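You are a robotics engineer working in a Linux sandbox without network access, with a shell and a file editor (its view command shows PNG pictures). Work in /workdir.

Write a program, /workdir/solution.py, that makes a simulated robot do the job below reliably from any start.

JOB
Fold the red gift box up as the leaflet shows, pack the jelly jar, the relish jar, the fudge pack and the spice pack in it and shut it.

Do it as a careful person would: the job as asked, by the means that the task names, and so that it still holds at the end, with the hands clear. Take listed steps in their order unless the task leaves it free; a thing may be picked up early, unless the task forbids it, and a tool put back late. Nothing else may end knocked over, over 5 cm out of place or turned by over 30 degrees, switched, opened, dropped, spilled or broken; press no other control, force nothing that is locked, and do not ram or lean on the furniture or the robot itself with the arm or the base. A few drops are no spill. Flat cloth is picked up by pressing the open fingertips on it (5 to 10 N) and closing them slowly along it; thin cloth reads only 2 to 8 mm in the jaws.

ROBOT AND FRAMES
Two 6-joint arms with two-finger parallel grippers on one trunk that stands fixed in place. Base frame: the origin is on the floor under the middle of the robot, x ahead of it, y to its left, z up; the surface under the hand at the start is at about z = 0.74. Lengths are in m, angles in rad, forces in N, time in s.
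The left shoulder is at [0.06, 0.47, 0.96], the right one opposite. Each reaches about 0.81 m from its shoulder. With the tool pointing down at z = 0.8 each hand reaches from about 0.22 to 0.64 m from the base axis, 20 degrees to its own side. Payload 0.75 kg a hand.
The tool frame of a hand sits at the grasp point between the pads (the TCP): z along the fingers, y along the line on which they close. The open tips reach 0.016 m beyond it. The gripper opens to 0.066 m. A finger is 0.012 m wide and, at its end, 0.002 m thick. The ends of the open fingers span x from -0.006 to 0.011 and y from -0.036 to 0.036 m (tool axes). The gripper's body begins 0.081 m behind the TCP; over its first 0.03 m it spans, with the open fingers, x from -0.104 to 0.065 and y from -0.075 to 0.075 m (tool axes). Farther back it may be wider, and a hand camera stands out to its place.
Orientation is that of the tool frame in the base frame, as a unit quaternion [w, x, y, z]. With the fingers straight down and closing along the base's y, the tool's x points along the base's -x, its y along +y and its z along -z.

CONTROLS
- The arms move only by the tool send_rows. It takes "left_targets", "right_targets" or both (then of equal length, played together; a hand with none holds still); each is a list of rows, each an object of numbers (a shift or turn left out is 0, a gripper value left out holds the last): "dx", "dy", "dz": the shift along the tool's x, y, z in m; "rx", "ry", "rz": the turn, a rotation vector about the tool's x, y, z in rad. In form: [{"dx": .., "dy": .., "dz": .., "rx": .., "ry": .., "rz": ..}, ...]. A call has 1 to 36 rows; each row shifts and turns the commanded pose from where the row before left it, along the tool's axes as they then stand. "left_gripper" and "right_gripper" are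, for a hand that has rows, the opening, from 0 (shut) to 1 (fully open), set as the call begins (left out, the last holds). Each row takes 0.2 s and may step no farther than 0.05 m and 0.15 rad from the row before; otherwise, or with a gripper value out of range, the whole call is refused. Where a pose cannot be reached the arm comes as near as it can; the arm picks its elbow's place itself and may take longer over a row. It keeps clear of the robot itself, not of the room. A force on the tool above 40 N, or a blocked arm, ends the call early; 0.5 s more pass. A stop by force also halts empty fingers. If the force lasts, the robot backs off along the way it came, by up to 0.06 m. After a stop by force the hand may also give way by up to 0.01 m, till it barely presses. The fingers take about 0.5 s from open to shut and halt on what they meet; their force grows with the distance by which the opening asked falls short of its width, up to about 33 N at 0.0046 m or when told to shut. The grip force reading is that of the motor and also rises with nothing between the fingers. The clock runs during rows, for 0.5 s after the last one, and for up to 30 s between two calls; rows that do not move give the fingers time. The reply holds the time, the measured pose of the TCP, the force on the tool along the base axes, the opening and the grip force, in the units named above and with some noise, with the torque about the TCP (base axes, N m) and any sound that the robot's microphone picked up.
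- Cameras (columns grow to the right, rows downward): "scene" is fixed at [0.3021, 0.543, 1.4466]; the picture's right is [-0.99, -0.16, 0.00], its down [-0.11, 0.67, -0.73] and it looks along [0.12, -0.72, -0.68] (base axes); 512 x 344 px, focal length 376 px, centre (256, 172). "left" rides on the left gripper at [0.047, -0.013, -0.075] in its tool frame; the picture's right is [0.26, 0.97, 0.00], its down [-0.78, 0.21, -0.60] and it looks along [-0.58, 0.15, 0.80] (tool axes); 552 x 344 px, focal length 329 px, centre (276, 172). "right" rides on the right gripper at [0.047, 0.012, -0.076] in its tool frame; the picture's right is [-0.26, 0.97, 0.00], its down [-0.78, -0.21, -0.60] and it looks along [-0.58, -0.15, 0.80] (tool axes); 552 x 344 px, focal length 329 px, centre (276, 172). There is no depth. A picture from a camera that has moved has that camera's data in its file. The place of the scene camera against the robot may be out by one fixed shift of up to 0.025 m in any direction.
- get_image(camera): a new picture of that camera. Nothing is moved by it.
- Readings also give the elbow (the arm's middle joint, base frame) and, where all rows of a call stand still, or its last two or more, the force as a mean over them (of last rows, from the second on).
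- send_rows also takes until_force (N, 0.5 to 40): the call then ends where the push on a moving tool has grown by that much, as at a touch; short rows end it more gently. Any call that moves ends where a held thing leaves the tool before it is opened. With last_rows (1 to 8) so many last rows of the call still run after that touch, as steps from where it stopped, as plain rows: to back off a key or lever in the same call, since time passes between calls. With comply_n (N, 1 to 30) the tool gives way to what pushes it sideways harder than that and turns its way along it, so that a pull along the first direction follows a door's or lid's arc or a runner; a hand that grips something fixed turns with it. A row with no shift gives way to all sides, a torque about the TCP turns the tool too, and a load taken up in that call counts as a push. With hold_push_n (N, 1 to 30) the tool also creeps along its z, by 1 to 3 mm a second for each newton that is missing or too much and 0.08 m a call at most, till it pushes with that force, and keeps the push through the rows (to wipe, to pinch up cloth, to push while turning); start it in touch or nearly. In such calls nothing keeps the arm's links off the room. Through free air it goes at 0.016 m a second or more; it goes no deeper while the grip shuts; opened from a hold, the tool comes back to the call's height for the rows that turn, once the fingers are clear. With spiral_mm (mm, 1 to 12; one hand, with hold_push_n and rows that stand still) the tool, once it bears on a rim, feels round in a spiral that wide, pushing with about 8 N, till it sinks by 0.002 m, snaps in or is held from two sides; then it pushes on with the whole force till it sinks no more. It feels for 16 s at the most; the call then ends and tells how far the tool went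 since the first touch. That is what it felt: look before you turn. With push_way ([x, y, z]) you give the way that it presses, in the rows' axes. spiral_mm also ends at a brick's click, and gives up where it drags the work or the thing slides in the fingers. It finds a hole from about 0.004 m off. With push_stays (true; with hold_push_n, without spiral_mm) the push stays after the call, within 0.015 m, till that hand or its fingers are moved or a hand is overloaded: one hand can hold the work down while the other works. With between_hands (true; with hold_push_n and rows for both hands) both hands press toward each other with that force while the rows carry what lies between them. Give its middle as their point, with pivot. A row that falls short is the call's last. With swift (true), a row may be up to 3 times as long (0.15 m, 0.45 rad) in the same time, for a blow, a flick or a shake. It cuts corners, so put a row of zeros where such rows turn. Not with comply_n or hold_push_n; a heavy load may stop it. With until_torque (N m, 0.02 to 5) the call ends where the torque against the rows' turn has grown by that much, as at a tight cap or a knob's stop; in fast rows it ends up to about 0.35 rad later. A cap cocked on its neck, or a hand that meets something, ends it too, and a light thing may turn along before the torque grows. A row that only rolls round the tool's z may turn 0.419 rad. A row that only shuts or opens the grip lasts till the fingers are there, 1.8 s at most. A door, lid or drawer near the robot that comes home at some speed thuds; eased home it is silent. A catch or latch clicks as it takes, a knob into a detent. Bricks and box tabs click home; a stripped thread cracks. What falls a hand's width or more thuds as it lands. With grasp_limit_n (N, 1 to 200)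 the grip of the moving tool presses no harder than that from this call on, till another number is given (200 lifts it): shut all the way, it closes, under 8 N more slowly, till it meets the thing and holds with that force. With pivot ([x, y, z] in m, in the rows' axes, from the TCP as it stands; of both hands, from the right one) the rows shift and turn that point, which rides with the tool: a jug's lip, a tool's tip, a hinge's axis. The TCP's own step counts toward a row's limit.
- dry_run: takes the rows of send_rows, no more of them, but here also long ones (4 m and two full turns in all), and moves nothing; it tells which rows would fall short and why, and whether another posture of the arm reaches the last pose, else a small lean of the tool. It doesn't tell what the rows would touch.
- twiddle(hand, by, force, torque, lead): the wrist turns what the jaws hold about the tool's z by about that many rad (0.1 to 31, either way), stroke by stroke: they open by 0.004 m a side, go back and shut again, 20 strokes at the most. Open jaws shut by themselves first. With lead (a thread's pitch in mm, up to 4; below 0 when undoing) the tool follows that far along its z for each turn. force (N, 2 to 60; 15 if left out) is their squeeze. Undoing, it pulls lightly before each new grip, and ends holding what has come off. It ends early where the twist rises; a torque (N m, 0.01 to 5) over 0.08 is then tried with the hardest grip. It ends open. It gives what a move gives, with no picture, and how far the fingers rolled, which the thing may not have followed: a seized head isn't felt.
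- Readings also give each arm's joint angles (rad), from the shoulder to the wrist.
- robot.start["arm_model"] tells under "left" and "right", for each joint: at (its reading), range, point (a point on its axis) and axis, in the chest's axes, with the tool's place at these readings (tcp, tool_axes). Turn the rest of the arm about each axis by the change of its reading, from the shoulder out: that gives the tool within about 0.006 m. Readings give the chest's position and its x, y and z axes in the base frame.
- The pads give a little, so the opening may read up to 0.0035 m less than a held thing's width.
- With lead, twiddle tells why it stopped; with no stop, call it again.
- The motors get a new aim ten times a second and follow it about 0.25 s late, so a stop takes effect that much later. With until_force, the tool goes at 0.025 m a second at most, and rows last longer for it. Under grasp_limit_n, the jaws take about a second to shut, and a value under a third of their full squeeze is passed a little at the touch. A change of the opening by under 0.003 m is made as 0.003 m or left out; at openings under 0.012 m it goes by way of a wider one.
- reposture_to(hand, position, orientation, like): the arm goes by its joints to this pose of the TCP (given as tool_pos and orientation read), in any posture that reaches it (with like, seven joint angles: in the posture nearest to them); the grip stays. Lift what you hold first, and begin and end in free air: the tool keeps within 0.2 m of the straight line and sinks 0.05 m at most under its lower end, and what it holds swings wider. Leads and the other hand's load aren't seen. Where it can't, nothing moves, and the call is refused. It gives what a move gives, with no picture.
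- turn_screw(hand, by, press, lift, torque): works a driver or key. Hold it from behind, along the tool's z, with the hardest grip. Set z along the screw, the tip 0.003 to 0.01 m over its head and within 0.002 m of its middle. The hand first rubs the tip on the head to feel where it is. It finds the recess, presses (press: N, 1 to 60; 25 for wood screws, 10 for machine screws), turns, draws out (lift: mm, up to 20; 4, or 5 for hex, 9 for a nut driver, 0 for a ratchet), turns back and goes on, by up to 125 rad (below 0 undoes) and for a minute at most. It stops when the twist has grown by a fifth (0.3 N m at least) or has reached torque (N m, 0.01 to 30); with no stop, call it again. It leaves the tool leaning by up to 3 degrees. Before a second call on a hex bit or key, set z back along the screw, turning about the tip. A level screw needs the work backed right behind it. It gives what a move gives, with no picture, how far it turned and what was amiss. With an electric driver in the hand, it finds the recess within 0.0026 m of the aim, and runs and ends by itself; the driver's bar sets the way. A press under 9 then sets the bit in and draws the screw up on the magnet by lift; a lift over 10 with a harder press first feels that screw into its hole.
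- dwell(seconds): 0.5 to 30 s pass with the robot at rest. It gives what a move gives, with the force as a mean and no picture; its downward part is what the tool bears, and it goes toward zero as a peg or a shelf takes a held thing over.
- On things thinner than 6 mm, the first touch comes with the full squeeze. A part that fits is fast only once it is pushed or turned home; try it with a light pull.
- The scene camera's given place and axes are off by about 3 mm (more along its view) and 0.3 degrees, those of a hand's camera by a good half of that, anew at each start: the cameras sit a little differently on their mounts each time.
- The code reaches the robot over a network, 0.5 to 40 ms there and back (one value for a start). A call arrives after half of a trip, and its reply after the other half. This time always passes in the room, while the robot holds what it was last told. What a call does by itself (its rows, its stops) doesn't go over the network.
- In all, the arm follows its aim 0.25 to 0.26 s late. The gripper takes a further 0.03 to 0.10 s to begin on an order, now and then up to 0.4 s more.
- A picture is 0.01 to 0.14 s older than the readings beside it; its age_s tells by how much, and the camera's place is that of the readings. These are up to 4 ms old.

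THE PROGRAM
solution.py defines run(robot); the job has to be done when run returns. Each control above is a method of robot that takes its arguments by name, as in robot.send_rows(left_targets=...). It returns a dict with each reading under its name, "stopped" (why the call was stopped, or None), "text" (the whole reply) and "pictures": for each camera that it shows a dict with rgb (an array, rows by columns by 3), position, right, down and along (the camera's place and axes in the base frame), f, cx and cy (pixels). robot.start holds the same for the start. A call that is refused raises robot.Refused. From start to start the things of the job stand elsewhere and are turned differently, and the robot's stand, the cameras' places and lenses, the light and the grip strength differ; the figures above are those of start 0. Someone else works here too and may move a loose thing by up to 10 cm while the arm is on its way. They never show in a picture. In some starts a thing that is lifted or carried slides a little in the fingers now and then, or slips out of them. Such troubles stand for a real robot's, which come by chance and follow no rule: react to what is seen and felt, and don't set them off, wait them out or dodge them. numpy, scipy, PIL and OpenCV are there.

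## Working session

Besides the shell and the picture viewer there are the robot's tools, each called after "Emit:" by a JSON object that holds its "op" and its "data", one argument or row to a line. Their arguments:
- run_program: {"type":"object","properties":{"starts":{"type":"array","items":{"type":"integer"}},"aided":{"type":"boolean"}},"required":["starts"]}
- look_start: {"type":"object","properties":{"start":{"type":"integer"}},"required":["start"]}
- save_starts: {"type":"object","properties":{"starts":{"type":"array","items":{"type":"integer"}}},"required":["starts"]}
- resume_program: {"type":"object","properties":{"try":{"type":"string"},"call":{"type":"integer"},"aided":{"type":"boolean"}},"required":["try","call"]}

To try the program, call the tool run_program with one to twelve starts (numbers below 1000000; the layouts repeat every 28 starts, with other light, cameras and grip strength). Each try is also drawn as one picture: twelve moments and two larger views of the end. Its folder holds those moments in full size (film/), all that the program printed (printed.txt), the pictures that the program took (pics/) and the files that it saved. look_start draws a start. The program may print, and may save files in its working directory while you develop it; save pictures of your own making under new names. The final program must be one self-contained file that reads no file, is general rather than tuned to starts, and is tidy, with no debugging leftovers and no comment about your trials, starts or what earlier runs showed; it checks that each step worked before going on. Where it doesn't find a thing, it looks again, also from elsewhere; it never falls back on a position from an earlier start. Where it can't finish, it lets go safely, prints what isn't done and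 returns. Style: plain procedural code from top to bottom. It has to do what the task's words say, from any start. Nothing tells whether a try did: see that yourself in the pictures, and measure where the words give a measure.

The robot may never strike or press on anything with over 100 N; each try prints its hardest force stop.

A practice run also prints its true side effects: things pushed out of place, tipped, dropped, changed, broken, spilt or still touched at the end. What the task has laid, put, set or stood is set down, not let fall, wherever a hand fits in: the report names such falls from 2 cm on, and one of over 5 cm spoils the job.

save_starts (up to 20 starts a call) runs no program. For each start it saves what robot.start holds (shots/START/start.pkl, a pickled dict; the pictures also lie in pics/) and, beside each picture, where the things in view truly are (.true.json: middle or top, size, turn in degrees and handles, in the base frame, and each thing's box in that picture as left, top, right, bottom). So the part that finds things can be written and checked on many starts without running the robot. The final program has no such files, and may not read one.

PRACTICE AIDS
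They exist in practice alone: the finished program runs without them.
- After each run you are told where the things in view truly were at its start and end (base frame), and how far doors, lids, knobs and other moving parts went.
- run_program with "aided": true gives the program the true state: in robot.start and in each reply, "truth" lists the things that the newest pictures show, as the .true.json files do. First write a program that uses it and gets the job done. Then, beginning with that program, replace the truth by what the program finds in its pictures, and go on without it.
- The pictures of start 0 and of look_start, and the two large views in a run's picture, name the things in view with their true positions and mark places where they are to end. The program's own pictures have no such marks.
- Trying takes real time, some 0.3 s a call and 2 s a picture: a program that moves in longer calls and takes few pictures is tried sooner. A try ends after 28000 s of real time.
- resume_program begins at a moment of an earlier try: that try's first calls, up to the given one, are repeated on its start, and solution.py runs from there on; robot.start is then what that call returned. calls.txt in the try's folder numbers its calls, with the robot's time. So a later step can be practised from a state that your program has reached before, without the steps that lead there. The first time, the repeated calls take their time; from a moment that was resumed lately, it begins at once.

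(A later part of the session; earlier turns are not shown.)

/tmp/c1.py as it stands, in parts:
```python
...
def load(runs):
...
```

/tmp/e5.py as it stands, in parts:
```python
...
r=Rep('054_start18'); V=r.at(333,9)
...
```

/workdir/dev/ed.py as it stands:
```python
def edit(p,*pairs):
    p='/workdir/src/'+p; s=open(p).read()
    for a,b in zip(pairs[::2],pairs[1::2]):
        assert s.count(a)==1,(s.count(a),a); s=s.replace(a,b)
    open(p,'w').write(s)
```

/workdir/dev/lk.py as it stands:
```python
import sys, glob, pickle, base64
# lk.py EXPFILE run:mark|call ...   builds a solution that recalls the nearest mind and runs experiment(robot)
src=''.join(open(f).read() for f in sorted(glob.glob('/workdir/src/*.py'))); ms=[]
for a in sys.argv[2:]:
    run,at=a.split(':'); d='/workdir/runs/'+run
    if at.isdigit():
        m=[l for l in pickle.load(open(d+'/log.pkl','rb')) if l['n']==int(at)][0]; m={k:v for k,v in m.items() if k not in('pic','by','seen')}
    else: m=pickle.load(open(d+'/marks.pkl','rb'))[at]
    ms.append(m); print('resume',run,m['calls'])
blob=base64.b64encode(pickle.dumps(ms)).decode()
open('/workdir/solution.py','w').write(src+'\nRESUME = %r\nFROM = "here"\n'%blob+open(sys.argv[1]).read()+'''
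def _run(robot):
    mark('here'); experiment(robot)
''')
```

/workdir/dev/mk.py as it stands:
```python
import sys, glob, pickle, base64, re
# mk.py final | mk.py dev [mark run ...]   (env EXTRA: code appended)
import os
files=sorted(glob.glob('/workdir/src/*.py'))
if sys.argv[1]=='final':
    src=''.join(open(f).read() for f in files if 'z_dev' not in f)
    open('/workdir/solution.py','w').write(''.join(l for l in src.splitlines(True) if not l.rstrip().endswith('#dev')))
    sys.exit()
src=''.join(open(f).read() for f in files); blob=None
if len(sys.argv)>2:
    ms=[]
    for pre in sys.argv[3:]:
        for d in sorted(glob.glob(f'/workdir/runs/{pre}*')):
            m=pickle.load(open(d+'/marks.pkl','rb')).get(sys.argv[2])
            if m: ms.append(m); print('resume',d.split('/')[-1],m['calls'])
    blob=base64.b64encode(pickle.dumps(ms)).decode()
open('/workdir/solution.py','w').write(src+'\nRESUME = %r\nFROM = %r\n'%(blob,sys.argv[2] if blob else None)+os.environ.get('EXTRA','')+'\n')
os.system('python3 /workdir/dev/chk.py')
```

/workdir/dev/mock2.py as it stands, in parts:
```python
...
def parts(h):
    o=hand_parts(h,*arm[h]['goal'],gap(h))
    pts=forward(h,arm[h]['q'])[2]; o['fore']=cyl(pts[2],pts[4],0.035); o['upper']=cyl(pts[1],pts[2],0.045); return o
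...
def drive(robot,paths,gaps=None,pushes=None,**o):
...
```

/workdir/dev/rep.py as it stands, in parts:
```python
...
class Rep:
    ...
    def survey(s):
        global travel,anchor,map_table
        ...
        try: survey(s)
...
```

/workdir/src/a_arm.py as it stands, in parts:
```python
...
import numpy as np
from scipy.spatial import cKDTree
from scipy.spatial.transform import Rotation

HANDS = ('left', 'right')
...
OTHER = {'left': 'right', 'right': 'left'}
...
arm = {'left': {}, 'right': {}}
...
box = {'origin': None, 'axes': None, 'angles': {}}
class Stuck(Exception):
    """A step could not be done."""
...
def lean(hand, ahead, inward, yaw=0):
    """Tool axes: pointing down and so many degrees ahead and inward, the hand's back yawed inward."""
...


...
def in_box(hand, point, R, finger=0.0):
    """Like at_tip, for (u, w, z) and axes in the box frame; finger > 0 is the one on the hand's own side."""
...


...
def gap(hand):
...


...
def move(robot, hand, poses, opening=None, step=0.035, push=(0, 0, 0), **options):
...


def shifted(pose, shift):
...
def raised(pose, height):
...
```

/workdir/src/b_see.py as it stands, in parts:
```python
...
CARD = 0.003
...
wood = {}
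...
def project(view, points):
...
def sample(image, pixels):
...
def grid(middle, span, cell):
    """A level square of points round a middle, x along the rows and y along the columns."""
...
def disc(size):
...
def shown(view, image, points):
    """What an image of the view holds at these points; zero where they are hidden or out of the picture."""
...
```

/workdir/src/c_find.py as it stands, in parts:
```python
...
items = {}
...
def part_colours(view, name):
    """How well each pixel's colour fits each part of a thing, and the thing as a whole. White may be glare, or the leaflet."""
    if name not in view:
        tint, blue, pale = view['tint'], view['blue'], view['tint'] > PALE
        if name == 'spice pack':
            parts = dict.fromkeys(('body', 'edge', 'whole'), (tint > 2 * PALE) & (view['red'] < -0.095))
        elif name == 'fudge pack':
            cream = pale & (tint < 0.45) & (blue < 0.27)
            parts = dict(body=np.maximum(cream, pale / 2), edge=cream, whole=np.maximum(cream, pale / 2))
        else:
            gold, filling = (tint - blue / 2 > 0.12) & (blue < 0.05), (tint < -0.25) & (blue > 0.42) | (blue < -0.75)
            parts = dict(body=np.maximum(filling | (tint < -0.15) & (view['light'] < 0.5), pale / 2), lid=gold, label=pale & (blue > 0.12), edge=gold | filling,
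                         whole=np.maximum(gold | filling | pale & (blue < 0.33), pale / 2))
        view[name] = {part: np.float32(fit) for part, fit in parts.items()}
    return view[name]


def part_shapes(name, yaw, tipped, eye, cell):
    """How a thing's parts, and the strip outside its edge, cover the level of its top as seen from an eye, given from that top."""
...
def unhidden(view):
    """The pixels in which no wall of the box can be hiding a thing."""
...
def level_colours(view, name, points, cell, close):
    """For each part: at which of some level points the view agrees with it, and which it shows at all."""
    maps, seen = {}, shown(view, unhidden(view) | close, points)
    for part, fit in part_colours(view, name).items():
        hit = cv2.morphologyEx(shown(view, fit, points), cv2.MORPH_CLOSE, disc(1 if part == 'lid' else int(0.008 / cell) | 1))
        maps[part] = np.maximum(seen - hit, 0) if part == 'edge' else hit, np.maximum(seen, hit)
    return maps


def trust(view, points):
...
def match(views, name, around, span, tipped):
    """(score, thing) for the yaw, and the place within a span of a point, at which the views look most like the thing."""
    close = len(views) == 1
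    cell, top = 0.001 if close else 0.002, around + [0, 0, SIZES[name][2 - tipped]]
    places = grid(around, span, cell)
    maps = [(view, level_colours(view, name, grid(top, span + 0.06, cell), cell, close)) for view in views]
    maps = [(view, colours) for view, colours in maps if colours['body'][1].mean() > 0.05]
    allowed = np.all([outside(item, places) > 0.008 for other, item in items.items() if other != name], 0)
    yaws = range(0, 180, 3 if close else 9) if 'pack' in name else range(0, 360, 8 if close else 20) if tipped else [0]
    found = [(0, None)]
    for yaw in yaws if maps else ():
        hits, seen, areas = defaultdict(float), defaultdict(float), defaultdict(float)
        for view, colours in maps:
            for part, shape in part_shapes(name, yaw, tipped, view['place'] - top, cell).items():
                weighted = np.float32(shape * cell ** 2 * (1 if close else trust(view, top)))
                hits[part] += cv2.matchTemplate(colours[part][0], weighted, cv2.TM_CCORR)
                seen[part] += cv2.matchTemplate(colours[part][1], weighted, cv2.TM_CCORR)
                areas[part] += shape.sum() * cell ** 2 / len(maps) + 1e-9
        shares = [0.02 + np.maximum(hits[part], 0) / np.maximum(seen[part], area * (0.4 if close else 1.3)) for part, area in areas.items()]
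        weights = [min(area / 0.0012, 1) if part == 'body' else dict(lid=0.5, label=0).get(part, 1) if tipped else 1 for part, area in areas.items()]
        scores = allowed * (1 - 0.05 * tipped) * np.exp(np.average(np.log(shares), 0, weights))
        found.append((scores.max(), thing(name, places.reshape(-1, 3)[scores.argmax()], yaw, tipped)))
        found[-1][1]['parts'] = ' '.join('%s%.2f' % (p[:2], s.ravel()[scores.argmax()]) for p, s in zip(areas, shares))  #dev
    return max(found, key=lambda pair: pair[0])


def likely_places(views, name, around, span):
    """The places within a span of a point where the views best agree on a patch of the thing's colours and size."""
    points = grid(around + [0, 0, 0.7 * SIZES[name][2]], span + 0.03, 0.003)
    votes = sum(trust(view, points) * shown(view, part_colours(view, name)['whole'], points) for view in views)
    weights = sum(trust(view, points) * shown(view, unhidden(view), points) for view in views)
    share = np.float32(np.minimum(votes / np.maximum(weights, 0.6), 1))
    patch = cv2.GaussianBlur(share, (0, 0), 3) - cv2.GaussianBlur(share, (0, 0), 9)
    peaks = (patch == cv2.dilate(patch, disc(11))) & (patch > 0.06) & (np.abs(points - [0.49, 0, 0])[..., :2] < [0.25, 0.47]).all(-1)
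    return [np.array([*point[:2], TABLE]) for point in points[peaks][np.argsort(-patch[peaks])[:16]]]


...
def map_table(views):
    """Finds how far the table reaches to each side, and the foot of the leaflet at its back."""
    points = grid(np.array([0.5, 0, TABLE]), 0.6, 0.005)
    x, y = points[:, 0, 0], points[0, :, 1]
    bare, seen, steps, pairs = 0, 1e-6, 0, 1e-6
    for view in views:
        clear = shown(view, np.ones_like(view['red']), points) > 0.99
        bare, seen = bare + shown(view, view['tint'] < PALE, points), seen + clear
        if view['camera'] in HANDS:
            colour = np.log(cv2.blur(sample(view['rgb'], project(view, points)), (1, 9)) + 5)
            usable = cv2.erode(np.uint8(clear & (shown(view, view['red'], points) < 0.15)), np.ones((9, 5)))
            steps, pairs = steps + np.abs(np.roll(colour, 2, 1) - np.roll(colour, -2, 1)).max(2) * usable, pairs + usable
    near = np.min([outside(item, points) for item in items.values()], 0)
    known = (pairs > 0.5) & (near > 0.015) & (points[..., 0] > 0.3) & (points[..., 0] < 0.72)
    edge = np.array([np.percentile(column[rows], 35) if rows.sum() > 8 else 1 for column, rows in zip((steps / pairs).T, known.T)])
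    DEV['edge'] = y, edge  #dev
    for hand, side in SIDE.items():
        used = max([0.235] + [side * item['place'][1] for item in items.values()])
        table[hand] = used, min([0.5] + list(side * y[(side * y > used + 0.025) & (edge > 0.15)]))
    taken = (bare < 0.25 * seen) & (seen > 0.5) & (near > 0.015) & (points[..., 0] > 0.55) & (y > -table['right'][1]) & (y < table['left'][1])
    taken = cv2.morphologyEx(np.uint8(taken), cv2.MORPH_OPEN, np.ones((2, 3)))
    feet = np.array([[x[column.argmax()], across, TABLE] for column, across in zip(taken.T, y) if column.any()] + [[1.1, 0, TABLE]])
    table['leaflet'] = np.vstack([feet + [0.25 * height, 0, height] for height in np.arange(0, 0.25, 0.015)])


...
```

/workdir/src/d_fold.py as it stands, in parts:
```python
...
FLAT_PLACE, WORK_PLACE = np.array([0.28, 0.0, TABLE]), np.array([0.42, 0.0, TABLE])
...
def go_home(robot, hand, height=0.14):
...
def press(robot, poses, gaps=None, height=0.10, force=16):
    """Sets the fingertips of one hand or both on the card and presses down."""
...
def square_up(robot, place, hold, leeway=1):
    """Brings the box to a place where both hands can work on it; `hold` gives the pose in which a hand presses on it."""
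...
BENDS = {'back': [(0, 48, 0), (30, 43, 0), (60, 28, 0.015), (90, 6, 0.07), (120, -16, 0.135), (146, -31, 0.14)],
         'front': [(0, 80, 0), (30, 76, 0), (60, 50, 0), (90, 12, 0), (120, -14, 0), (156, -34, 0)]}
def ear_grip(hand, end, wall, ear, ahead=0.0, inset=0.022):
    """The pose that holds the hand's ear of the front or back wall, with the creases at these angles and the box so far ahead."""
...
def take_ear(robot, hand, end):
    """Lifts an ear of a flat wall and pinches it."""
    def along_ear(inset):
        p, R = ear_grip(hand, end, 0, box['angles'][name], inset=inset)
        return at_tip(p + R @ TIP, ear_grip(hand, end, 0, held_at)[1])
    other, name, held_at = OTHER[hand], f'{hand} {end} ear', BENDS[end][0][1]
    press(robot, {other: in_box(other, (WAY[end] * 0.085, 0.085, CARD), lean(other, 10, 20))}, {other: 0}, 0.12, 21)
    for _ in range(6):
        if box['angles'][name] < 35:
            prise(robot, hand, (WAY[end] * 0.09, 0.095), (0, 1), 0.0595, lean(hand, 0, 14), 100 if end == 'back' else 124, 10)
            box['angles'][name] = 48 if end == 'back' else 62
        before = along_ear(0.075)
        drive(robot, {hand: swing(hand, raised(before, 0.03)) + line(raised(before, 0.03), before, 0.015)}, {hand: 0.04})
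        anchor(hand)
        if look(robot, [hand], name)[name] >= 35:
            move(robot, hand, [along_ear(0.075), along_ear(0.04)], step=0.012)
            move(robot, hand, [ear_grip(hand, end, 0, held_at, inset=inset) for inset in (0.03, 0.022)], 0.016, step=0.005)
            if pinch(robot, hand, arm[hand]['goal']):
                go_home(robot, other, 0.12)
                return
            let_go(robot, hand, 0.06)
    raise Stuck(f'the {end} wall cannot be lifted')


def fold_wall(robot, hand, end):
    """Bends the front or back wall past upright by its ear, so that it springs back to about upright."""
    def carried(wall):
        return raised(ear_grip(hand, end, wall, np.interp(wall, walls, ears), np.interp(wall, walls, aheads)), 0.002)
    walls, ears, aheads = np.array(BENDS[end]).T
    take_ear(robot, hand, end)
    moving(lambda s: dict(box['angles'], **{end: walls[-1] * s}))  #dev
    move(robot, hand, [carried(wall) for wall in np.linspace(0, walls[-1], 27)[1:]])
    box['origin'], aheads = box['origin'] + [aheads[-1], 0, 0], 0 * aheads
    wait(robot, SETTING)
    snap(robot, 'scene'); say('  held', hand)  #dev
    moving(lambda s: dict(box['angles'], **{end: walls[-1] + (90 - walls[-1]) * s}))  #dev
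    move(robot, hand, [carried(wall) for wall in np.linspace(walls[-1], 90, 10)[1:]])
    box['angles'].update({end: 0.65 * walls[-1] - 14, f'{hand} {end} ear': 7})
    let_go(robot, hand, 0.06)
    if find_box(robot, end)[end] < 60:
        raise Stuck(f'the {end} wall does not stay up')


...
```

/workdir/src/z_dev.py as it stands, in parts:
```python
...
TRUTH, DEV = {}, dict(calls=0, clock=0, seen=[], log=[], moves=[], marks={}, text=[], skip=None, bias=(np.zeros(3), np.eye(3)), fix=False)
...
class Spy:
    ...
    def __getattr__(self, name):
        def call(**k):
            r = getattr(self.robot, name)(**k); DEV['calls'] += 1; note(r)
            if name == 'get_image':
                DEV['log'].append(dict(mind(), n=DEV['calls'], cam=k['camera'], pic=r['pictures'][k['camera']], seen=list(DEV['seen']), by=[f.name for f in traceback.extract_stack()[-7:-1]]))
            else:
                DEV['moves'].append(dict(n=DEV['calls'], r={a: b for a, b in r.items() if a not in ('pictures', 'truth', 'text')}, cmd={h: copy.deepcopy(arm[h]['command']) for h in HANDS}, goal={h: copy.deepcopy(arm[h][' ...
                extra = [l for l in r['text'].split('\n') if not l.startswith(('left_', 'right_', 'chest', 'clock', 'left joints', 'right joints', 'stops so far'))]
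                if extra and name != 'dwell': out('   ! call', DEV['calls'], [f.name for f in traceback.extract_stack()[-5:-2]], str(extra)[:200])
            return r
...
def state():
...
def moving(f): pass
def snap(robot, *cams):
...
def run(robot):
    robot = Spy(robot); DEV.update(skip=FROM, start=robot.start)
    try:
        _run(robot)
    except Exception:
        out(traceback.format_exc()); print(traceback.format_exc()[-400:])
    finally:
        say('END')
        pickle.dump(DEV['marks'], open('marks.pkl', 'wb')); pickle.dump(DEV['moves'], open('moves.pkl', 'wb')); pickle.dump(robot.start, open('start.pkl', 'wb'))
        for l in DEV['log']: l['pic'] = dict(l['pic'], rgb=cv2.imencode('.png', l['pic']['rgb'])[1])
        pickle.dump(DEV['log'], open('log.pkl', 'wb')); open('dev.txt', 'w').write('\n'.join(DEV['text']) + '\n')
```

View /workdir/runs/070_start40/film.png

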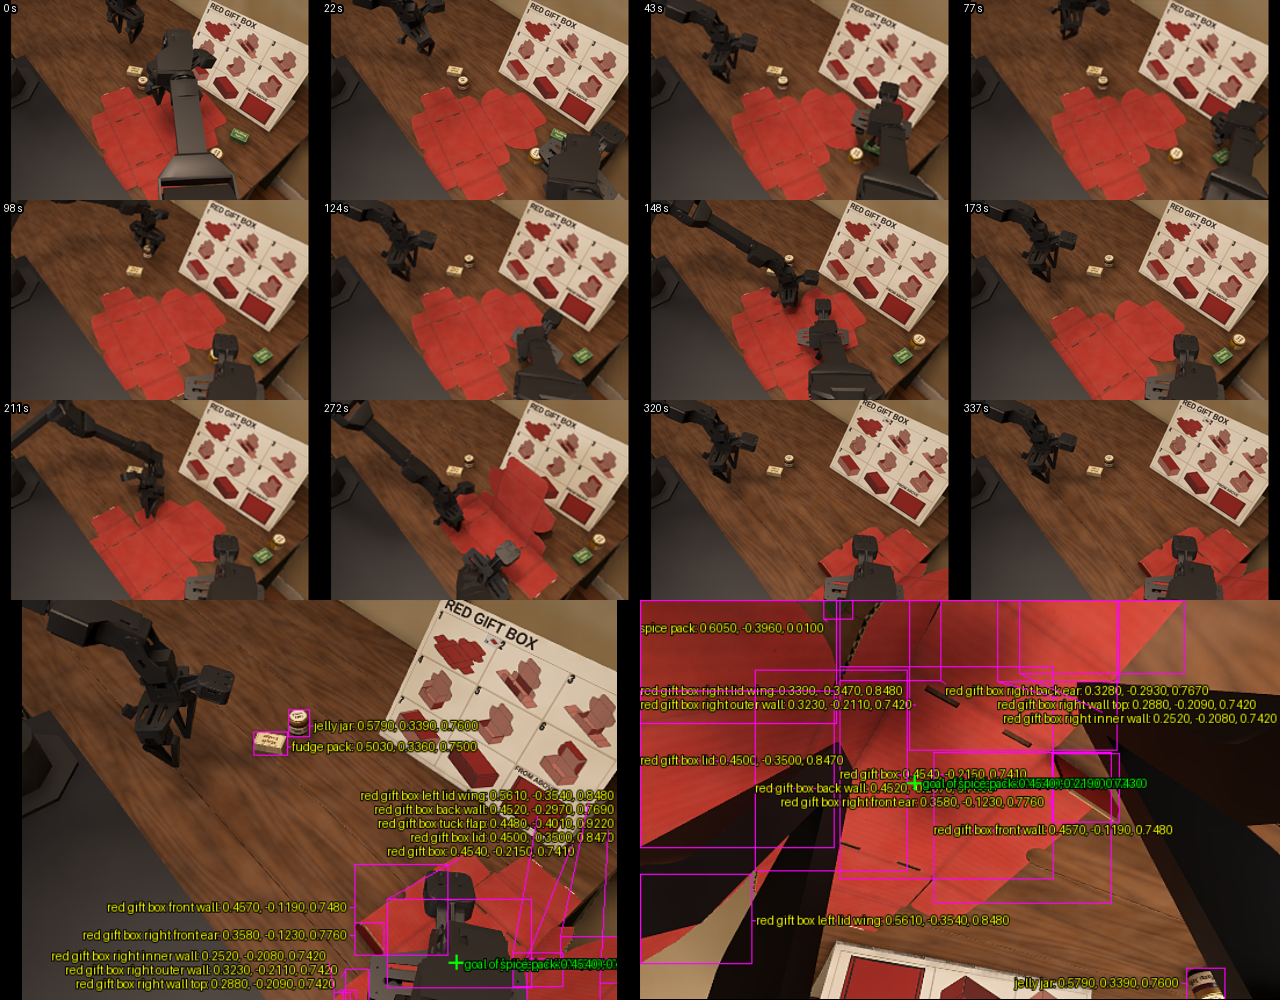

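```bash
cd /workdir; for s in 13 18 23 25 38 52 7; do echo $s $(ls runs/070_start$s/pics | wc -l) $(ls runs/070_start$s/pics | tail -1) $(cat runs/070_start$s/printed.txt | head -c 200); done; ls runs/070_start22/pics | wc -l; for d in runs/04[0-9]* runs/054* runs/069* runs/070*; do [ -f $d/dev.txt ] && grep -q "== step0" $d/dev.txt && echo ${d#runs/} $(grep "  held \[" $d/dev.txt | sed -E 's/.*g[0-9.]+ \[[^]]*\]//' | sed -E 's/ (lbe|rfe)=/ e/; s/(lid|tuck|r[a-z]+|l[a-z]+)=[-0-9?]+//g' | tr '\n' '#'); done | cut -c1-150
```

```text
13 54 039_scene.png
18 54 039_scene.png
23 54 039_scene.png
25 54 039_scene.png
38 54 039_scene.png
52 54 039_scene.png
7 54 039_scene.png
330
044_start0 back=140 e-26 | 361 0 743 y-9 t1#
044_start1 f back=140 e-27 | 347 -27 744 y-1 t2#
044_start10 f back=140 e-28 | 356 13 744 y-9 t2#
044_start12 f back=140 e-28 | 355 10 744 y-7 t3#
044_start16 f back=138 e-23 | 333 0 744 y-8 t2#
044_start2 f back=140 e-26 | 359 3 744 y-5 t2#
044_start24 back=137 e-22 | 335 22 743 y-16 t1#
044_start27 f back=139 e-26 | 352 4 744 y-8 t2#
044_start5 f back=139 e-27 | 350 -4 743 y-5 t2#
044_start6 back=136 e-19 | 326 10 743 y-16 t2#
044_start8 f back=139 e-25 | 356 18 743 y-12 t2#
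048_start24 back=139 e-24 | 404 21 743 y-13 t1# f back=76 e6? | 448 17 746 y-6 t2#
048_start5 back=139 e-26 | 404 1 743 y-8 t1# f back=75 e6? | 443 -7 745 y-13 t2#
054_start11 f back=140 e-27 | 423 -3 744 y-6 t2# f back=77 e6? | 440 3 747 y-6 t3#
054_start13 back=138 e-21 | 400 22 742 y-20 t0# f back=70 e4? | 488 -16 742 y-27 t0#
054_start14 f back=139 e-25 | 410 9 743 y-11 t2# f back=77 e6? | 440 9 746 y-8 t2#
054_start15 back=139 e-25 | 410 5 742 y-8 t1# f back=77 e4? | 446 4 745 y2 t2#
054_start17 back=138 e-23 | 397 3 743 y-9 t1# f back=74 e6? | 462 -11 743 y-12 t1#
054_start18 f back=138 e-25 | 405 2 744 y-8 t2# f back=76 e6? | 443 -1 746 y-4 t2#
054_start20 back=141 e-30 | 414 15 744 y-5 t2# f back=77 e6? | 433 14 746 y-5 t2#
054_start21 back=138 e-22 | 400 20 742 y-17 t1# f back=74 e5? | 458 4 745 y-12 t2#
054_start22
054_start4 back=139 e-25 | 411 16 743 y-13 t1# f back=76 e6? | 441 10 745 y-11 t2#
054_start7 back=139 e-24 | 398 20 743 y-13 t1# f back=77 e6? | 437 13 746 y-8 t2#
054_start9 back=139 e-24 | 402 -6 743 y-8 t1# f back=75 e5? | 442 -8 745 y-4 t2#
069_start15 back=140 e-27 | 415 -4 743 y-2 t1# f back=77 e6? | 438 2 745 y1 t2#
069_start20 f back=139 e-27 | 409 20 744 y-10 t2# f back=76 e6? | 430 9 746 y-4 t2#
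070_start22 back=140 e-27 | 418 5 743 y-10 t2# f back=78 e6? | 439 9 746 y-11 t2#
070_start40 f back=136 e-19 | 385 22 744 y-20 t2# back=60 e5? | 368 -240 769 y224 t11#
070_start47 back=138 e-24 | 413 14 743 y-9 t2# f back=76 e6? | 452 15 747 y-2 t3#
```

```bash
dmesg 2>/dev/null | grep -i -e oom -e killed | tail -8 | cut -c1-200; nproc; cd /workdir; sed -n 1,185p src/b_see.py | grep -n -A42 "^def take_view" | cut -c1-170; grep -n -A14 "^def shown\|^def sample\|^def grid" src/b_see.py | cut -c1-170
```

```text
2
124:def take_view(robot, camera):
125-    """A picture with its camera's place, the colour of each pixel, and where the robot hides the view."""
126-    view = plain_view(robot.get_image(camera=camera)['pictures'][camera])
127-    if camera not in wood:
128-        wood[camera] = wood_colour(view)
129-    colour = view['rgb'] / wood[camera]
130-    view.update(camera=camera, light=colour.mean(2), tint=np.log((colour[..., 1] + 0.05) / (colour[..., 0] + 0.05)),
131-                blue=np.log((colour[..., 2] + 0.05) / (colour[..., 1] + 0.05)))
132-    dark = (view['rgb'].max(2) < 45) & (view['red'] < 0.15) & (view['red'] > -0.08)
133-    if camera in HANDS:
134-        p, R = read_pose(camera)
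135-        fingers = np.zeros(dark.shape, np.uint8)
136-        for side in (1, -1):
137-            pixels = project(view, ((FINGER + [0, gap(camera) / 2, 0]) * [1, side, 1]) @ R.T + p)
138-            cv2.fillConvexPoly(fingers, cv2.convexHull(np.int32(pixels)), 1)
139-        hidden = cv2.dilate(cv2.morphologyEx(np.uint8(dark), cv2.MORPH_OPEN, disc(7)), disc(7)) | cv2.dilate(fingers, disc(25))
140-        q = np.array(arm[camera]['reading']['joint angles'])
141-        p, R = forward(camera, q)[:2]
142-        view.update(q=q, on_tool=(R.T @ (view['place'] - p), R.T @ view['axes']))
143-        place_camera(view)
144-    else:
145-        grey = (view['tint'] > PALE) & (view['red'] > -0.07) & (colour[..., 0] < 1.25)
146-        hidden = cv2.dilate(cv2.morphologyEx(np.uint8(dark | grey), cv2.MORPH_OPEN, disc(5)), disc(7))
147-        nudge(view, scene_error)
148-    view['clear'] = np.float32(1 - hidden)
149-    return view
150-
151-
152-def place_camera(view):
153-    """Sets a hand camera's true place; gives how it shifts and turns with the joint offsets and the mount."""
154-    state = arm[view['camera']]
155-    p, R, points, axes = forward(view['camera'], view['q'] + state['offsets'])
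156-    view['place'] = p + R @ (view['on_tool'][0] + state['mount'][:3])
157-    view['axes'] = R @ turn(state['mount'][3:]) @ view['on_tool'][1]
158-    return np.hstack([np.hstack([np.cross(axes, view['place'] - points), axes]).T, np.kron(np.eye(2), R)])
159-
160-
161-def shown(view, image, points):
162-    """What an image of the view holds at these points; zero where they are hidden or out of the picture."""
163-    return sample(np.float32(image) * view['clear'], project(view, points)) * ((points - view['place']) @ view['axes'][:, 2] > 0.02)
164-
165-
166-# ---------------------------------------------------------------- finding the box
91:def sample(image, pixels):
92-    flat = pixels.astype(np.float32).reshape(len(pixels), -1, 2)
93-    return cv2.remap(image, flat[..., 0], flat[..., 1], cv2.INTER_LINEAR).reshape(pixels.shape[:-1] + image.shape[2:])
94-
95-
96:def grid(middle, span, cell):
97-    """A level square of points round a middle, x along the rows and y along the columns."""
98-    steps = np.arange(-round(span / cell), round(span / cell) + 1) * cell
99-    return middle + np.stack([*np.meshgrid(steps, steps, indexing='ij'), np.zeros((len(steps),) * 2)], -1)
100-
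101-
102-def disc(size):
103-    return cv2.getStructuringElement(cv2.MORPH_ELLIPSE, (size, size))
104-
105-
106-def plain_view(picture):
107-    rgb = cv2.GaussianBlur(picture['rgb'].astype(np.float32), (0, 0), 0.8)
108-    axes = Rotation.from_matrix(np.column_stack([picture['right'], picture['down'], picture['along']])).as_matrix()
109-    return dict(rgb=rgb, place=np.array(picture['position']), axes=axes, f=picture['f'], centre=np.array([picture['cx'], picture['cy']]) - 0.5,
110-                red=(rgb[..., 0] - 2 * rgb[..., 1] + rgb[..., 2]) / (rgb.sum(2) + 30))
--
161:def shown(view, image, points):
162-    """What an image of the view holds at these points; zero where they are hidden or out of the picture."""
163-    return sample(np.float32(image) * view['clear'], project(view, points)) * ((points - view['place']) @ view['axes'][:, 2] > 0.02)
164-
165-
166-# ---------------------------------------------------------------- finding the box
167-
168-def paint(mask, view, polygon):
169-    local, kept = (polygon - view['place']) @ view['axes'], []
170-    for a, b in zip(local, np.roll(local, -1, 0)):
171-        if a[2] > 0.01:
172-            kept.append(a)
173-        if (a[2] > 0.01) != (b[2] > 0.01):
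174-            kept.append(a + (b - a) * (0.01 - a[2]) / (b[2] - a[2]))
175-    if len(kept) > 2:
```

```bash
cd /workdir; cat > /tmp/p1.py <<'E'
exec(open('/workdir/dev/rep.py').read())
import resource, cProfile, pstats
R=Rep(sys.argv[1]); R.L=R.L[:40]
print('rss before',resource.getrusage(0).ru_maxrss//1024)
t=time.time(); p=cProfile.Profile(); p.enable(); R.survey(); p.disable()
print('rss',resource.getrusage(0).ru_maxrss//1024,'wall',time.time()-t)
pstats.Stats(p).sort_stats('cumtime').print_stats(22)
E
python3 /tmp/p1.py 070_start40 2>&1 | cut -c1-130 | grep -v '^$' | head -45; ls /tmp/*.py dev/*.py -t | head -12
```

```text
rss before 109
bias [0.2 2.6 0. ] 0.05 cpu 51.8 items [ 1.8 -2.6  0. ] [0.8 0.4 0. ] [-0.2 -2.6 -1. ] [-2.2  1.4 -3. ]
table [0.34 0.5 ] [0.23 0.27] leaflet [0.66 0.17 0.74] scene [ 3.2  0.9  1.6 -1.3  0.3 -0.6]
    [  9.   1.   3. -22. -13.  12.] [-1.5 -0.8  0.5 -0.8 -0.5  0.3]
    [-27.  -4.   3.  66.   9.  12.] [ 1.3 -0.1 -0.5  0.6  0.5  0.2]
rss 576 wall 51.2411048412323
         1938140 function calls (1921406 primitive calls) in 51.241 seconds
   Ordered by: cumulative time
   List reduced from 359 to 22 due to restriction <22>
   ncalls  tottime  percall  cumtime  percall filename:lineno(function)
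        1    0.000    0.000   51.241   51.241 <string>:22(survey)
        2    0.000    0.000   51.241   25.620 <string>:1829(<lambda>)
        1    0.000    0.000   51.239   51.239 <string>:1849(survey)
        1    0.000    0.000   51.236   51.236 <string>:837(survey)
        1    0.000    0.000   48.852   48.852 <string>:776(find_items)
        4    0.007    0.002   48.842   12.210 <string>:763(locate)
       82    0.674    0.008   45.669    0.557 <string>:716(match)
    84004   38.060    0.000   38.060    0.000 {matchTemplate}
    11258    1.578    0.000    5.061    0.000 <string>:444(shown)
     1968    0.237    0.000    3.808    0.002 <string>:703(level_colours)
        4    0.017    0.004    3.165    0.791 <string>:742(likely_places)
       11    0.015    0.001    3.114    0.283 {built-in method builtins.sum}
    11567    2.917    0.000    2.917    0.000 <string>:369(project)
    13260    1.394    0.000    2.643    0.000 <string>:684(part_shapes)
      100    0.014    0.000    1.619    0.016 <string>:745(<genexpr>)
      100    0.014    0.000    1.479    0.015 <string>:746(<genexpr>)
    42072    0.491    0.000    1.464    0.000 <string>:712(trust)
    94909    1.098    0.000    1.098    0.000 {method 'reduce' of 'numpy.ufunc' objects}
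        1    0.067    0.067    0.831    0.831 <string>:552(rough_box)
    12006    0.035    0.000    0.690    0.000 <string>:374(sample)
       24    0.066    0.003    0.658    0.027 <string>:407(take_view)
/tmp/p1.py
/tmp/f1.py
dev/mk.py
dev/chk.py
/tmp/t1.py
dev/lk.py
/tmp/q1.py
dev/mock2.py
/tmp/e5.py
/tmp/e4.py
/tmp/new_find.py
/tmp/e1.py
```

```bash
cd /workdir; sed -n 112,123p src/b_see.py; grep -n "'rgb'\]" src/[a-f]*.py | cut -c1-150; python3 - <<'E'
exec(open('/workdir/dev/ed.py').read())
edit('a_arm.py', "from scipy.spatial import cKDTree\n", "from scipy.fft import irfft2, rfft2\nfrom scipy.spatial import cKDTree\n")
edit('b_see.py', "colour = view['rgb'] / wood[camera]", "colour = view['rgb'] / np.float32(wood[camera])",
 "    view['clear'] = np.float32(1 - hidden)\n", "    view.update(clear=np.float32(1 - hidden), rgb=np.uint8(view['rgb'] + 0.5))\n")
edit('c_find.py', '''"""How well each pixel's colour fits each part of a thing, and the thing as a whole. White may be glare, or the leaflet."""
    if name not in view:''', '''"""How well, from 0 to 2, each pixel's colour fits each part of a thing, and the thing as a whole. White may be glare, or the leaflet."""
    if view.get('sought') != name:''',
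"""        view[name] = {part: np.float32(fit) for part, fit in parts.items()}
    return view[name]""", """        view.update(sought=name, fits={part: np.uint8(2 * fit) for part, fit in parts.items()})
    return view['fits']""",
'''    """For each part: at which of some level points the view agrees with it, and which it shows at all."""
    maps, seen = {}, shown(view, unhidden(view) | close, points)
    for part, fit in part_colours(view, name).items():
        hit = cv2.morphologyEx(shown(view, fit, points), cv2.MORPH_CLOSE, disc(1 if part == 'lid' else int(0.008 / cell) | 1))
        maps[part] = np.maximum(seen - hit, 0) if part == 'edge' else hit, np.maximum(seen, hit)
    return maps''', '''    """For each part: at which of some level points the view agrees with it, and which it shows at all. Empty if it shows next to none."""
    maps, seen = {}, shown(view, unhidden(view) | close, points)
    for part, fit in part_colours(view, name).items() if seen.mean() > 0.05 else ():
        hit = cv2.morphologyEx(shown(view, fit, points) / 2, cv2.MORPH_CLOSE, disc(1 if part == 'lid' else int(0.008 / cell) | 1))
        maps[part] = np.maximum(seen - hit, 0) if part == 'edge' else hit, np.maximum(seen, hit)
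    return maps''',
"""    places = grid(around, span, cell)
    maps = [(view, level_colours(view, name, grid(top, span + 0.06, cell), cell, close)) for view in views]
    maps = [(view, colours) for view, colours in maps if colours['body'][1].mean() > 0.05]
""", """    places, level = grid(around, span, cell), grid(top, span + 0.06, cell)
    size = (cv2.getOptimalDFTSize(len(level)),) * 2
    maps = [(view, level_colours(view, name, level, cell, close)) for view in views]
    maps = [(view, {part: rfft2(np.float32(pair), size) for part, pair in colours.items()}) for view, colours in maps if colours]
""",
"""        hits, seen, areas = defaultdict(float), defaultdict(float), defaultdict(float)
        for view, colours in maps:
            for part, shape in part_shapes(name, yaw, tipped, view['place'] - top, cell).items():
                weighted = np.float32(shape * cell ** 2 * (1 if close else trust(view, top)))
                hits[part] += cv2.matchTemplate(colours[part][0], weighted, cv2.TM_CCORR)
                seen[part] += cv2.matchTemplate(colours[part][1], weighted, cv2.TM_CCORR)
                areas[part] += shape.sum() * cell ** 2 / len(maps) + 1e-9
        shares = [0.02 + np.maximum(hits[part], 0) / np.maximum(seen[part], area * (0.4 if close else 1.3)) for part, area in areas.items()]
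""", """        overlaps, areas, shares = defaultdict(float), defaultdict(float), []
        for view, spectra in maps:
            weight = float(cell ** 2 * (1 if close else trust(view, top)))
            for part, shape in part_shapes(name, yaw, tipped, view['place'] - top, cell).items():
                overlaps[part] += weight * spectra[part] * rfft2(shape, size).conj()
                areas[part] += shape.sum() * cell ** 2 / len(maps) + 1e-9
        for part, area in areas.items():
            hits, seen = irfft2(overlaps[part], size)[:, :len(places), :len(places)]
            shares.append(0.02 + np.maximum(hits, 0) / np.maximum(seen, area * (0.4 if close else 1.3)))
""",
"shown(view, part_colours(view, name)['whole'], points) for", "shown(view, part_colours(view, name)['whole'], points) / 2 for",
"cv2.blur(sample(view['rgb'], project(view, points)), (1, 9))", "cv2.blur(sample(np.float32(view['rgb']), project(view, points)), (1, 9))")
edit('z_dev.py', "pic=r['pictures'][k['camera']], seen", "pic=dict(r['pictures'][k['camera']], rgb=cv2.imencode('.png', r['pictures'][k['camera']]['rgb'])[1]), seen",
"        for l in DEV['log']: l['pic'] = dict(l['pic'], rgb=cv2.imencode('.png', l['pic']['rgb'])[1])\n", "")
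E
python3 /tmp/p1.py 070_start40 2>&1 | cut -c1-130 | grep -v '^$' | head -22; head -40 /tmp/e5.py | cut -c1-200
```

```text
def wood_colour(view):
    """The table's colour, against which the other colours of that camera are judged."""
    pixels = project(view, grid([0.5, 0, TABLE], 0.3, 0.005))
    rgb = sample(view['rgb'], pixels)
    return np.median(rgb[(rgb[..., 0] > 1.5 * rgb[..., 2]) & (rgb[..., 0] > 50) & (sample(view['red'], pixels) < 0.15)], 0)


def nudge(view, error):
    view.update(place=view['place'] + error[:3], axes=turn(error[3:]) @ view['axes'])


src/b_see.py:107:    rgb = cv2.GaussianBlur(picture['rgb'].astype(np.float32), (0, 0), 0.8)
src/b_see.py:116:    rgb = sample(view['rgb'], pixels)
src/b_see.py:129:    colour = view['rgb'] / wood[camera]
src/b_see.py:132:    dark = (view['rgb'].max(2) < 45) & (view['red'] < 0.15) & (view['red'] > -0.08)
src/c_find.py:161:            colour = np.log(cv2.blur(sample(view['rgb'], project(view, points)), (1, 9)) + 5)
rss before 110
bias [0.2 2.6 0. ] 0.05 cpu 13.1 items [ 1.8 -2.6  0. ] [0.8 0.4 0. ] [-0.2 -2.6 -1. ] [-2.2  1.4 -3. ]
table [0.34 0.5 ] [0.23 0.27] leaflet [0.66 0.17 0.74] scene [ 3.2  0.9  1.6 -1.3  0.3 -0.6]
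    [  9.   1.   3. -22. -13.  12.] [-1.5 -0.8  0.5 -0.8 -0.5  0.3]
    [-27.  -4.   3.  66.   9.  12.] [ 1.3 -0.1 -0.5  0.6  0.5  0.2]
rss 254 wall 12.61362600326538
         3945627 function calls (3928885 primitive calls) in 12.614 seconds
   Ordered by: cumulative time
   List reduced from 399 to 22 due to restriction <22>
   ncalls  tottime  percall  cumtime  percall filename:lineno(function)
        1    0.000    0.000   12.614   12.614 <string>:22(survey)
        2    0.000    0.000   12.613    6.307 <string>:1832(<lambda>)
        1    0.000    0.000   12.611   12.611 <string>:1852(survey)
        1    0.000    0.000   12.609   12.609 <string>:840(survey)
        1    0.000    0.000   10.583   10.583 <string>:779(find_items)
        4    0.004    0.001   10.572    2.643 <string>:766(locate)
       82    0.728    0.009    7.769    0.095 <string>:717(match)
     7179    1.108    0.000    3.735    0.001 <string>:445(shown)
        4    0.016    0.004    2.799    0.700 <string>:745(likely_places)
       11    0.014    0.001    2.752    0.250 {built-in method builtins.sum}
     1968    0.219    0.000    2.558    0.001 <string>:704(level_colours)
exec(open('/workdir/dev/rep.py').read())
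r=Rep('054_start18'); V=r.at(333,9)
for n in items: items[n]=thing(n,items[n]['place'],items[n]['yaw'])
for k in (3,6,9):
    t0=time.time(); f=locate(V[:k],'jelly jar',items['jelly jar']['place'],0.15,(False,True)); print(f,time.time()-t0)
    print([(round(float(s),2),i['tipped'],i['place'][:2].round(3).tolist(),i['yaw'],i['parts']) for s,i in sorted(DEV['found'],key=lambda f:-f[0])[:3]])
print(TRUTH['jelly jar'])
P=grid(np.array([0.577,0.229,0.77]),0.05,0.0005); row=[]
for v in V:
    if shown(v,np.ones_like(v['red']),P)[70:130,70:130].mean()<0.2: continue
    C=part_colours(v,'jelly jar'); im=np.uint8(255*(np.clip(sample(v['rgb'],project(v,P)),0,255)/255)**.7)
    b=np.dstack([255*shown(v,C['lid'],P),255*shown(v,C['label'],P),255*shown(v,C['body'],P)])+60*(1-shown(v,np.ones_like(v['red']),P))[...,None]
    S=part_shapes('jelly jar',7,True,v['place']-[0.577,0.229,0.783],0.0005); m=np.dstack([255*S['lid'],255*S['label']+90*S['edge'],255*S['body']])[20:-20,20:-20]
    row.append(np.vstack([im,np.uint8(np.clip(b,0,255)),np.uint8(m)]))
Image.fromarray(np.hstack(row)).save('/workdir/v/a.png')
```

```bash
cd /workdir; python3 - <<'E'
exec(open('/workdir/dev/ed.py').read())
edit('d_fold.py', """                go_home(robot, other, 0.12)
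                return
""", """                return
""",
'''    """Bends the front or back wall past upright by its ear, so that it springs back to about upright."""
    def carried(wall):
        return raised(ear_grip(hand, end, wall, np.interp(wall, walls, ears), np.interp(wall, walls, aheads)), 0.002)
    walls, ears, aheads = np.array(BENDS[end]).T
    take_ear(robot, hand, end)
    moving(lambda s: dict(box['angles'], **{end: walls[-1] * s}))  #dev
    move(robot, hand, [carried(wall) for wall in np.linspace(0, walls[-1], 27)[1:]])
''', '''    """Bends the front or back wall past upright by its ear, so that it springs back to about upright.
    The other hand goes along on its side flap, or the whole box might swing round instead."""
    def carried(wall):
        return raised(ear_grip(hand, end, wall, np.interp(wall, walls, ears), np.interp(wall, walls, aheads)), 0.002)
    other, (walls, ears, aheads) = OTHER[hand], np.array(BENDS[end]).T
    take_ear(robot, hand, end)
    press(robot, {other: in_box(other, (0, 0.205, CARD), lean(other, 0, 30, -90))}, {other: 0.04}, 0.08, 9)
    moving(lambda s: dict(box['angles'], **{end: walls[-1] * s}))  #dev
    bends = np.linspace(0, walls[-1], 49)[1:]
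    along = [shifted(arm[other]['goal'], [ahead, 0, 0]) for ahead in np.interp(bends, walls, aheads)]
    if not drive(robot, {hand: [carried(wall) for wall in bends], other: along}, None, {other: arm[other]['push']}) or gap(hand) > 0.006:
        raise Stuck(f'the {end} wall does not bend')
''')
E
python3 dev/mk.py dev; (timeout 550 python3 dev/mock2.py 15 all > /tmp/m15.txt 2>&1; sed -n '/== flat/,/== front/p' /tmp/m15.txt | cut -c1-190; tail -2 /tmp/m15.txt); sed -n 1,35p dev/mock2.py | cut -c1-200 | grep -n -e "def " -e stage
```

```text
dups []
unused []
109s == flat
   ? fold_tray>fold_wall>take_ear 29 rows l lim6/ 6@25
   ? fold_wall>take_ear 4 rows l lim6/ 9@2
   ? fold_wall>take_ear 4 rows l lim6/ 8@0
   ? fold_wall>take_ear>pinch 1 rows l lim6/ 8@0
   ? fold_wall>take_ear>pinch 3 rows l lim6/ 8@0
178s == back
178s == work
244s == front
775s == creased
814s == end
7:def parts(h):
10:def panels(angles=None):
13:def item_hulls():
21:def drive(robot,paths,gaps=None,pushes=None,**o):
31:    def w(k,v): worst[k]=min(worst.get(k,(999,)),v)
```

```bash
cd /workdir; python3 - <<'E'
exec(open('/workdir/dev/ed.py').read())
edit('d_fold.py', """    if not drive(robot, {hand: [carried(wall) for wall in bends], other: along}, None, {other: arm[other]['push']}) or gap(hand) > 0.006:
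        raise Stuck(f'the {end} wall does not bend')
""", """    drive(robot, {hand: [carried(wall) for wall in bends], other: along}, None, {other: arm[other]['push']})
""")
E
cat > exp/w1.py <<'E'
_drive=drive
def drive(robot,paths,gaps=None,pushes=None,**k):
    if len(paths)==2 and len(paths['left'])==48:
        for i in range(0,48,8):
            r=_drive(robot,{h:p[i:i+8] for h,p in paths.items()},gaps,pushes,**k); snap(robot,'scene')
            print(i+8,state(),*[np.round(arm[h]['reading']['wrist_force']) for h in HANDS])
        return r
    return _drive(robot,paths,gaps,pushes,**k)
def experiment(robot):
    fold_wall(robot,'left','back'); print(state())
    square_up(robot, WORK_PLACE, on_side_flap, 1.7)
    fold_wall(robot,'right','front'); print(state())
E
python3 dev/lk.py exp/w1.py 070_start40:flat
```

```text
resume 070_start40 119
```

Emit:
{"op": "resume_program", "data": {
  "try": "070_start40",
  "call": 119,
  "aided": true
}}

```text
start 40: the program ran to its end; ended at 333 s after 94 calls; force stops 0; side effects: none; picture: runs/071_start40/film.png
truly, at the start (base frame, m): red gift box middle [0.328, 0.074, 0.741], turned -103.0 degrees; jelly jar middle [0.483, 0.253, 0.76], turned -33.0 degrees; red gift box inside top [0.332, 0.074, 0.743], turned -103.0 degrees; relish jar middle [0.471, -0.144, 0.76], turned 17.0 degrees; fudge pack middle [0.503, 0.336, 0.75], turned 127.0 degrees; spice pack middle [0.592, -0.14, 0.75], turned -69.0 degrees; red gift box right back ear middle [0.394, -0.067, 0.741], turned to 0.0 degrees (shut 90.0, open 0.0); red gift box right outer wall middle [0.299, -0.053, 0.741], turned to 0.0 degrees (shut 90.0, open 0.0); red gift box right wall top middle [0.291, -0.088, 0.741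], turned to 0.0 degrees (shut 90.0, open 0.0); red gift box left inner wall middle [0.373, 0.272, 0.741], turned to 0.0 degrees (shut 90.0, open 0.0); red gift box left wall top middle [0.365, 0.237, 0.741], turned to 0.0 degrees (shut 90.0, open 0.0); red gift box left back ear middle [0.449, 0.174, 0.741], turned to 0.0 degrees (shut 90.0, open 0.0); red gift box right inner wall middle [0.283, -0.123, 0.741], turned to 0.0 degrees (shut 90.0, open 0.0); red gift box left outer wall middle [0.357, 0.202, 0.741], turned to 0.0 degrees (shut 90.0, open 0.0); red gift box back wall middle [0.422, 0.053, 0.741], turned to -0.0 degrees (shut 90.0, open 0.0); red gift box right front ear middle [0.208, -0.025, 0.741], turned to -0.0 degrees (shut 90.0, open 0.0)
truly, at the end (base frame, m): red gift box middle [0.421, 0.007, 0.742], turned -92.0 degrees; jelly jar middle [0.579, 0.339, 0.76], turned -19.0 degrees; red gift box inside top [0.425, 0.006, 0.743], turned -92.0 degrees; relish jar middle [0.665, -0.236, 0.76], turned 0.0 degrees; fudge pack middle [0.503, 0.336, 0.75], turned 127.0 degrees; spice pack middle [0.59, -0.236, 0.75], turned -7.0 degrees; red gift box left front ear middle [0.355, 0.132, 0.772], turned to -10.4 degrees (shut 90.0, open 0.0); red gift box right front ear middle [0.355, -0.115, 0.773], turned to 7.2 degrees (shut 90.0, open 0.0); red gift box right inner wall middle [0.414, -0.195, 0.742], turned to 0.1 degrees (shut 90.0, open 0.0); red gift box left inner wall middle [0.428, 0.209, 0.742], turned to 0.1 degrees (shut 90.0, open 0.0); red gift box right wall top middle [0.415, -0.16, 0.742], turned to -0.1 degrees (shut 90.0, open 0.0); red gift box left wall top middle [0.427, 0.173, 0.741], turned to 0.0 degrees (shut 90.0, open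 0.0); red gift box left outer wall middle [0.426, 0.137, 0.742], turned to -0.0 degrees (shut 90.0, open 0.0); red gift box right outer wall middle [0.416, -0.124, 0.742], turned to 0.5 degrees (shut 90.0, open 0.0); red gift box right lid wing middle [0.511, -0.108, 0.866], turned to 0.2 degrees (shut 90.0, open 0.0); red gift box left lid wing middle [0.519, 0.114, 0.866], turned to 0.2 degrees (shut 90.0, open 0.0)
truly, parts that move: red gift box right back ear turns from 90 (shut) to 0 (open) degrees: 0 at the start, -6.3 to 0.1 on the way, -1.1 at the end; red gift box right outer wall turns from 90 (shut) to 0 (open) degrees: 0 at the start, -1.3 to 1 on the way, 0.5 at the end; red gift box right wall top turns from 90 (shut) to 0 (open) degrees: 0 at the start, -0.3 to 0.4 on the way, -0.1 at the end; red gift box left inner wall turns from 90 (shut) to 0 (open) degrees: 0 at the start, 0 to 1.2 on the way, 0.1 at the end; red gift box left wall top turns from 90 (shut) to 0 (open) degrees: 0 at the start, -0.3 to 0.8 on the way, 0 at the end; red gift box left back ear turns from 90 (shut) to 0 (open) degrees: 0 at the start, -27 to 103.6 on the way, 5.7 at the end; red gift box right inner wall turns from 90 (shut) to 0 (open) degrees: 0 at the start, 0 to 0.7 on the way, 0.1 at the end; red gift box left outer wall turns from 90 (shut) to 0 (open) degrees: 0 at the start, -2.6 to 1.1 on the way, -0 at the end
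8 back=21 lbe=44 | 281 3 742 y-2 t0 [12. -7. -9.] [-4. -0. 16.]
16 back=44 lbe=35 | 287 6 742 y-3 t0 [ 9. -5. -8.] [-13.  -9.  24.]
24 back=68 lbe=22 | 315 12 743 y-5 t1 [-6.  4.  5.] [-16.  -6.  23.]
32 back=94 lbe=8 | 362 16 743 y-8 t1 [-8.  5.  6.] [-16.  -5.  23.]
40 back=119 lbe=-10 | 411 17 744 y-8 t1 [-4.  5.  0.] [-16.  -5.  23.]
48 back=138 lbe=-27 rbe=-4 | 414 17 742 y-8 t0 [10. -1. -6.] [-15.  -6.  23.]
lbe=6? | 417 15 741 y-8 t0
8 front=19 back=77? lbe=6 rfe=76 | 425 6 744 y-1 t1 [-1.  1. 14.] [-6. -8.  2.]
16 front=42 back=77? lbe=6 rfe=59 | 425 6 742 y-1 t0 [-0.  1. 15.] [-9. -8.  4.]
24 front=65 back=77? lbe=6 rfe=34 | 425 6 741 y-1 t0 [-1.  1. 15.] [-2. -1.  6.]
32 front=65? back=77? lbe=6 | 425 6 742 y-1 t0 [-1.  2. 15.] [3. 1. 1.]
40 front=65? back=77? lbe=6 rfe=-19 | 424 6 742 y-2 t0 [-1.  1. 15.] [-7. -5.  5.]
48 front=65? back=77? lfe=-13 lbe=6 rfe=-27 | 425 6 741 y-1 t0 [-1.  0. 15.] [-13. -11.  10.]
front=65? back=77? lfe=-10 lbe=6? rfe=7 | 421 7 742 y-2 t0
```

```bash
cd /workdir; python3 - <<'E'
import pickle,numpy as np
np.set_printoptions(precision=1,suppress=True,linewidth=200)
M=pickle.load(open('runs/071_start40/moves.pkl','rb'))
for m in M:
    if 136<m['n']<156:
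        r=m['r']; print(m['n'],*[ (np.array(r[h+'_tool_pos'])*1000, m['goal'][h][0]*1000) for h in ('right',) if h+'_tool_pos' in r], r.get('right_wrist_force'))
E
grep -v "^   see" runs/071_start40/dev.txt | cut -c1-150 | tail -12; grep "see.*find_box" runs/071_start40/dev.txt
```

```text
137 (array([360. , -80.3, 818. ]), array([364.4, -87. , 820. ])) [0.2, 0.1, -7.5]
138 (array([ 269.7, -203.7,  762.8]), array([ 275.8, -208.9,  765. ])) [-4.3, -4.3, 5.6]
139 (array([ 267.2, -206.5,  755. ]), array([ 275.8, -208.9,  755. ])) [-4.7, -1.3, 16.4]
140 (array([ 267. , -206.3,  755. ]), array([ 275.8, -208.9,  755. ])) [-3.7, -0.2, 16.4]
142 (array([ 271.1, -204.4,  754.4]), array([ 285.1, -208.9,  755. ])) [-13.3, -8.8, 24.3]
144 (array([ 294.8, -199.9,  754.3]), array([ 314.6, -208.9,  755. ])) [-16.2, -5.7, 23.0]
146 (array([ 341.5, -196.8,  753.8]), array([ 361.7, -208.9,  755. ])) [-15.7, -4.8, 23.3]
148 (array([ 394.3, -196.3,  753.2]), array([ 411.1, -208.9,  755. ])) [-16.0, -4.8, 23.0]
150 (array([ 399.1, -196.3,  753.2]), array([ 415.8, -208.9,  755. ])) [-15.2, -6.1, 23.2]
152 (array([ 399.8, -196.1,  753.2]), array([ 415.8, -208.9,  755. ])) [-10.5, -3.3, 21.9]
154 (array([ 400.6, -196.1,  753.2]), array([ 415.8, -208.9,  755. ])) [-9.3, -2.7, 20.9]
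155 (array([ 400.7, -196.1,  753.1]), array([ 415.8, -208.9,  755. ])) [-9.5, -2.8, 20.9]
126 183s   butt [ 89.8 152.4  -0.4] g66.0 [-8. 19. 12.]  | 282 4 742 y-2 t0
128 187s   up [92.3 79.3 59.2] g65.1 [-7.  7.  8.] lbe=104 | 283 4 742 y-3 t0
136 201s   pinch [104.7 107.8  17.9] g2.0 [-13.   8.   7.] lbe=48 | 283 4 742 y-3 t0
153 234s   held [ 41.  120.6  35.5] g2.2 [ 6. -1. -4.] back=139 lbe=-27 rbe=-6 | 414 17 742 y-8 t0
171 261s   dragged lbe=6? | 424 5 741 y-1 t0
178 272s   butt [-88.4 152.1   1.4] g66.0 [ -9. -22.  12.] back=77? lbe=6 | 424 5 742 y-1 t0
180 277s   up [-86.6  67.2  43.8] g66.0 [ -7. -11.   2.] back=77 lbe=6 rfe=124 | 424 5 742 y-1 t0
188 287s   pinch [-105.3   96.3   23.9] g2.0 [-3. -7.  4.] back=77? lbe=6 rfe=80 | 424 5 742 y-1 t0
205 320s   held [-31.  112.9  33. ] g3.5 [-6. -5.  7.] front=65? back=77? lfe=-24 lbe=6 rfe=-29 | 425 6 742 y-1 t0
213 333s END front=65? back=77? lfe=-10 lbe=6? rfe=7 | 421 7 742 y-2 t0
   see 161 find_box share 0.85 err [-0.9 -0.6 -0.3] *back-10
   see 171 find_box share 0.84 err [-1.1 -0.6 -0.7] back-12
   see 213 find_box share 0.81 err [-0.7 -1.4 -0.1] *front+9 lfe+9
```

```bash
cd /workdir; python3 dev/mk.py dev; rm -rf old/src13; cp -r src old/src13; rm -rf runs/068_* runs/0[0-3]*/pics runs/04[0-3]*/pics
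```

```text
dups []
unused []
```

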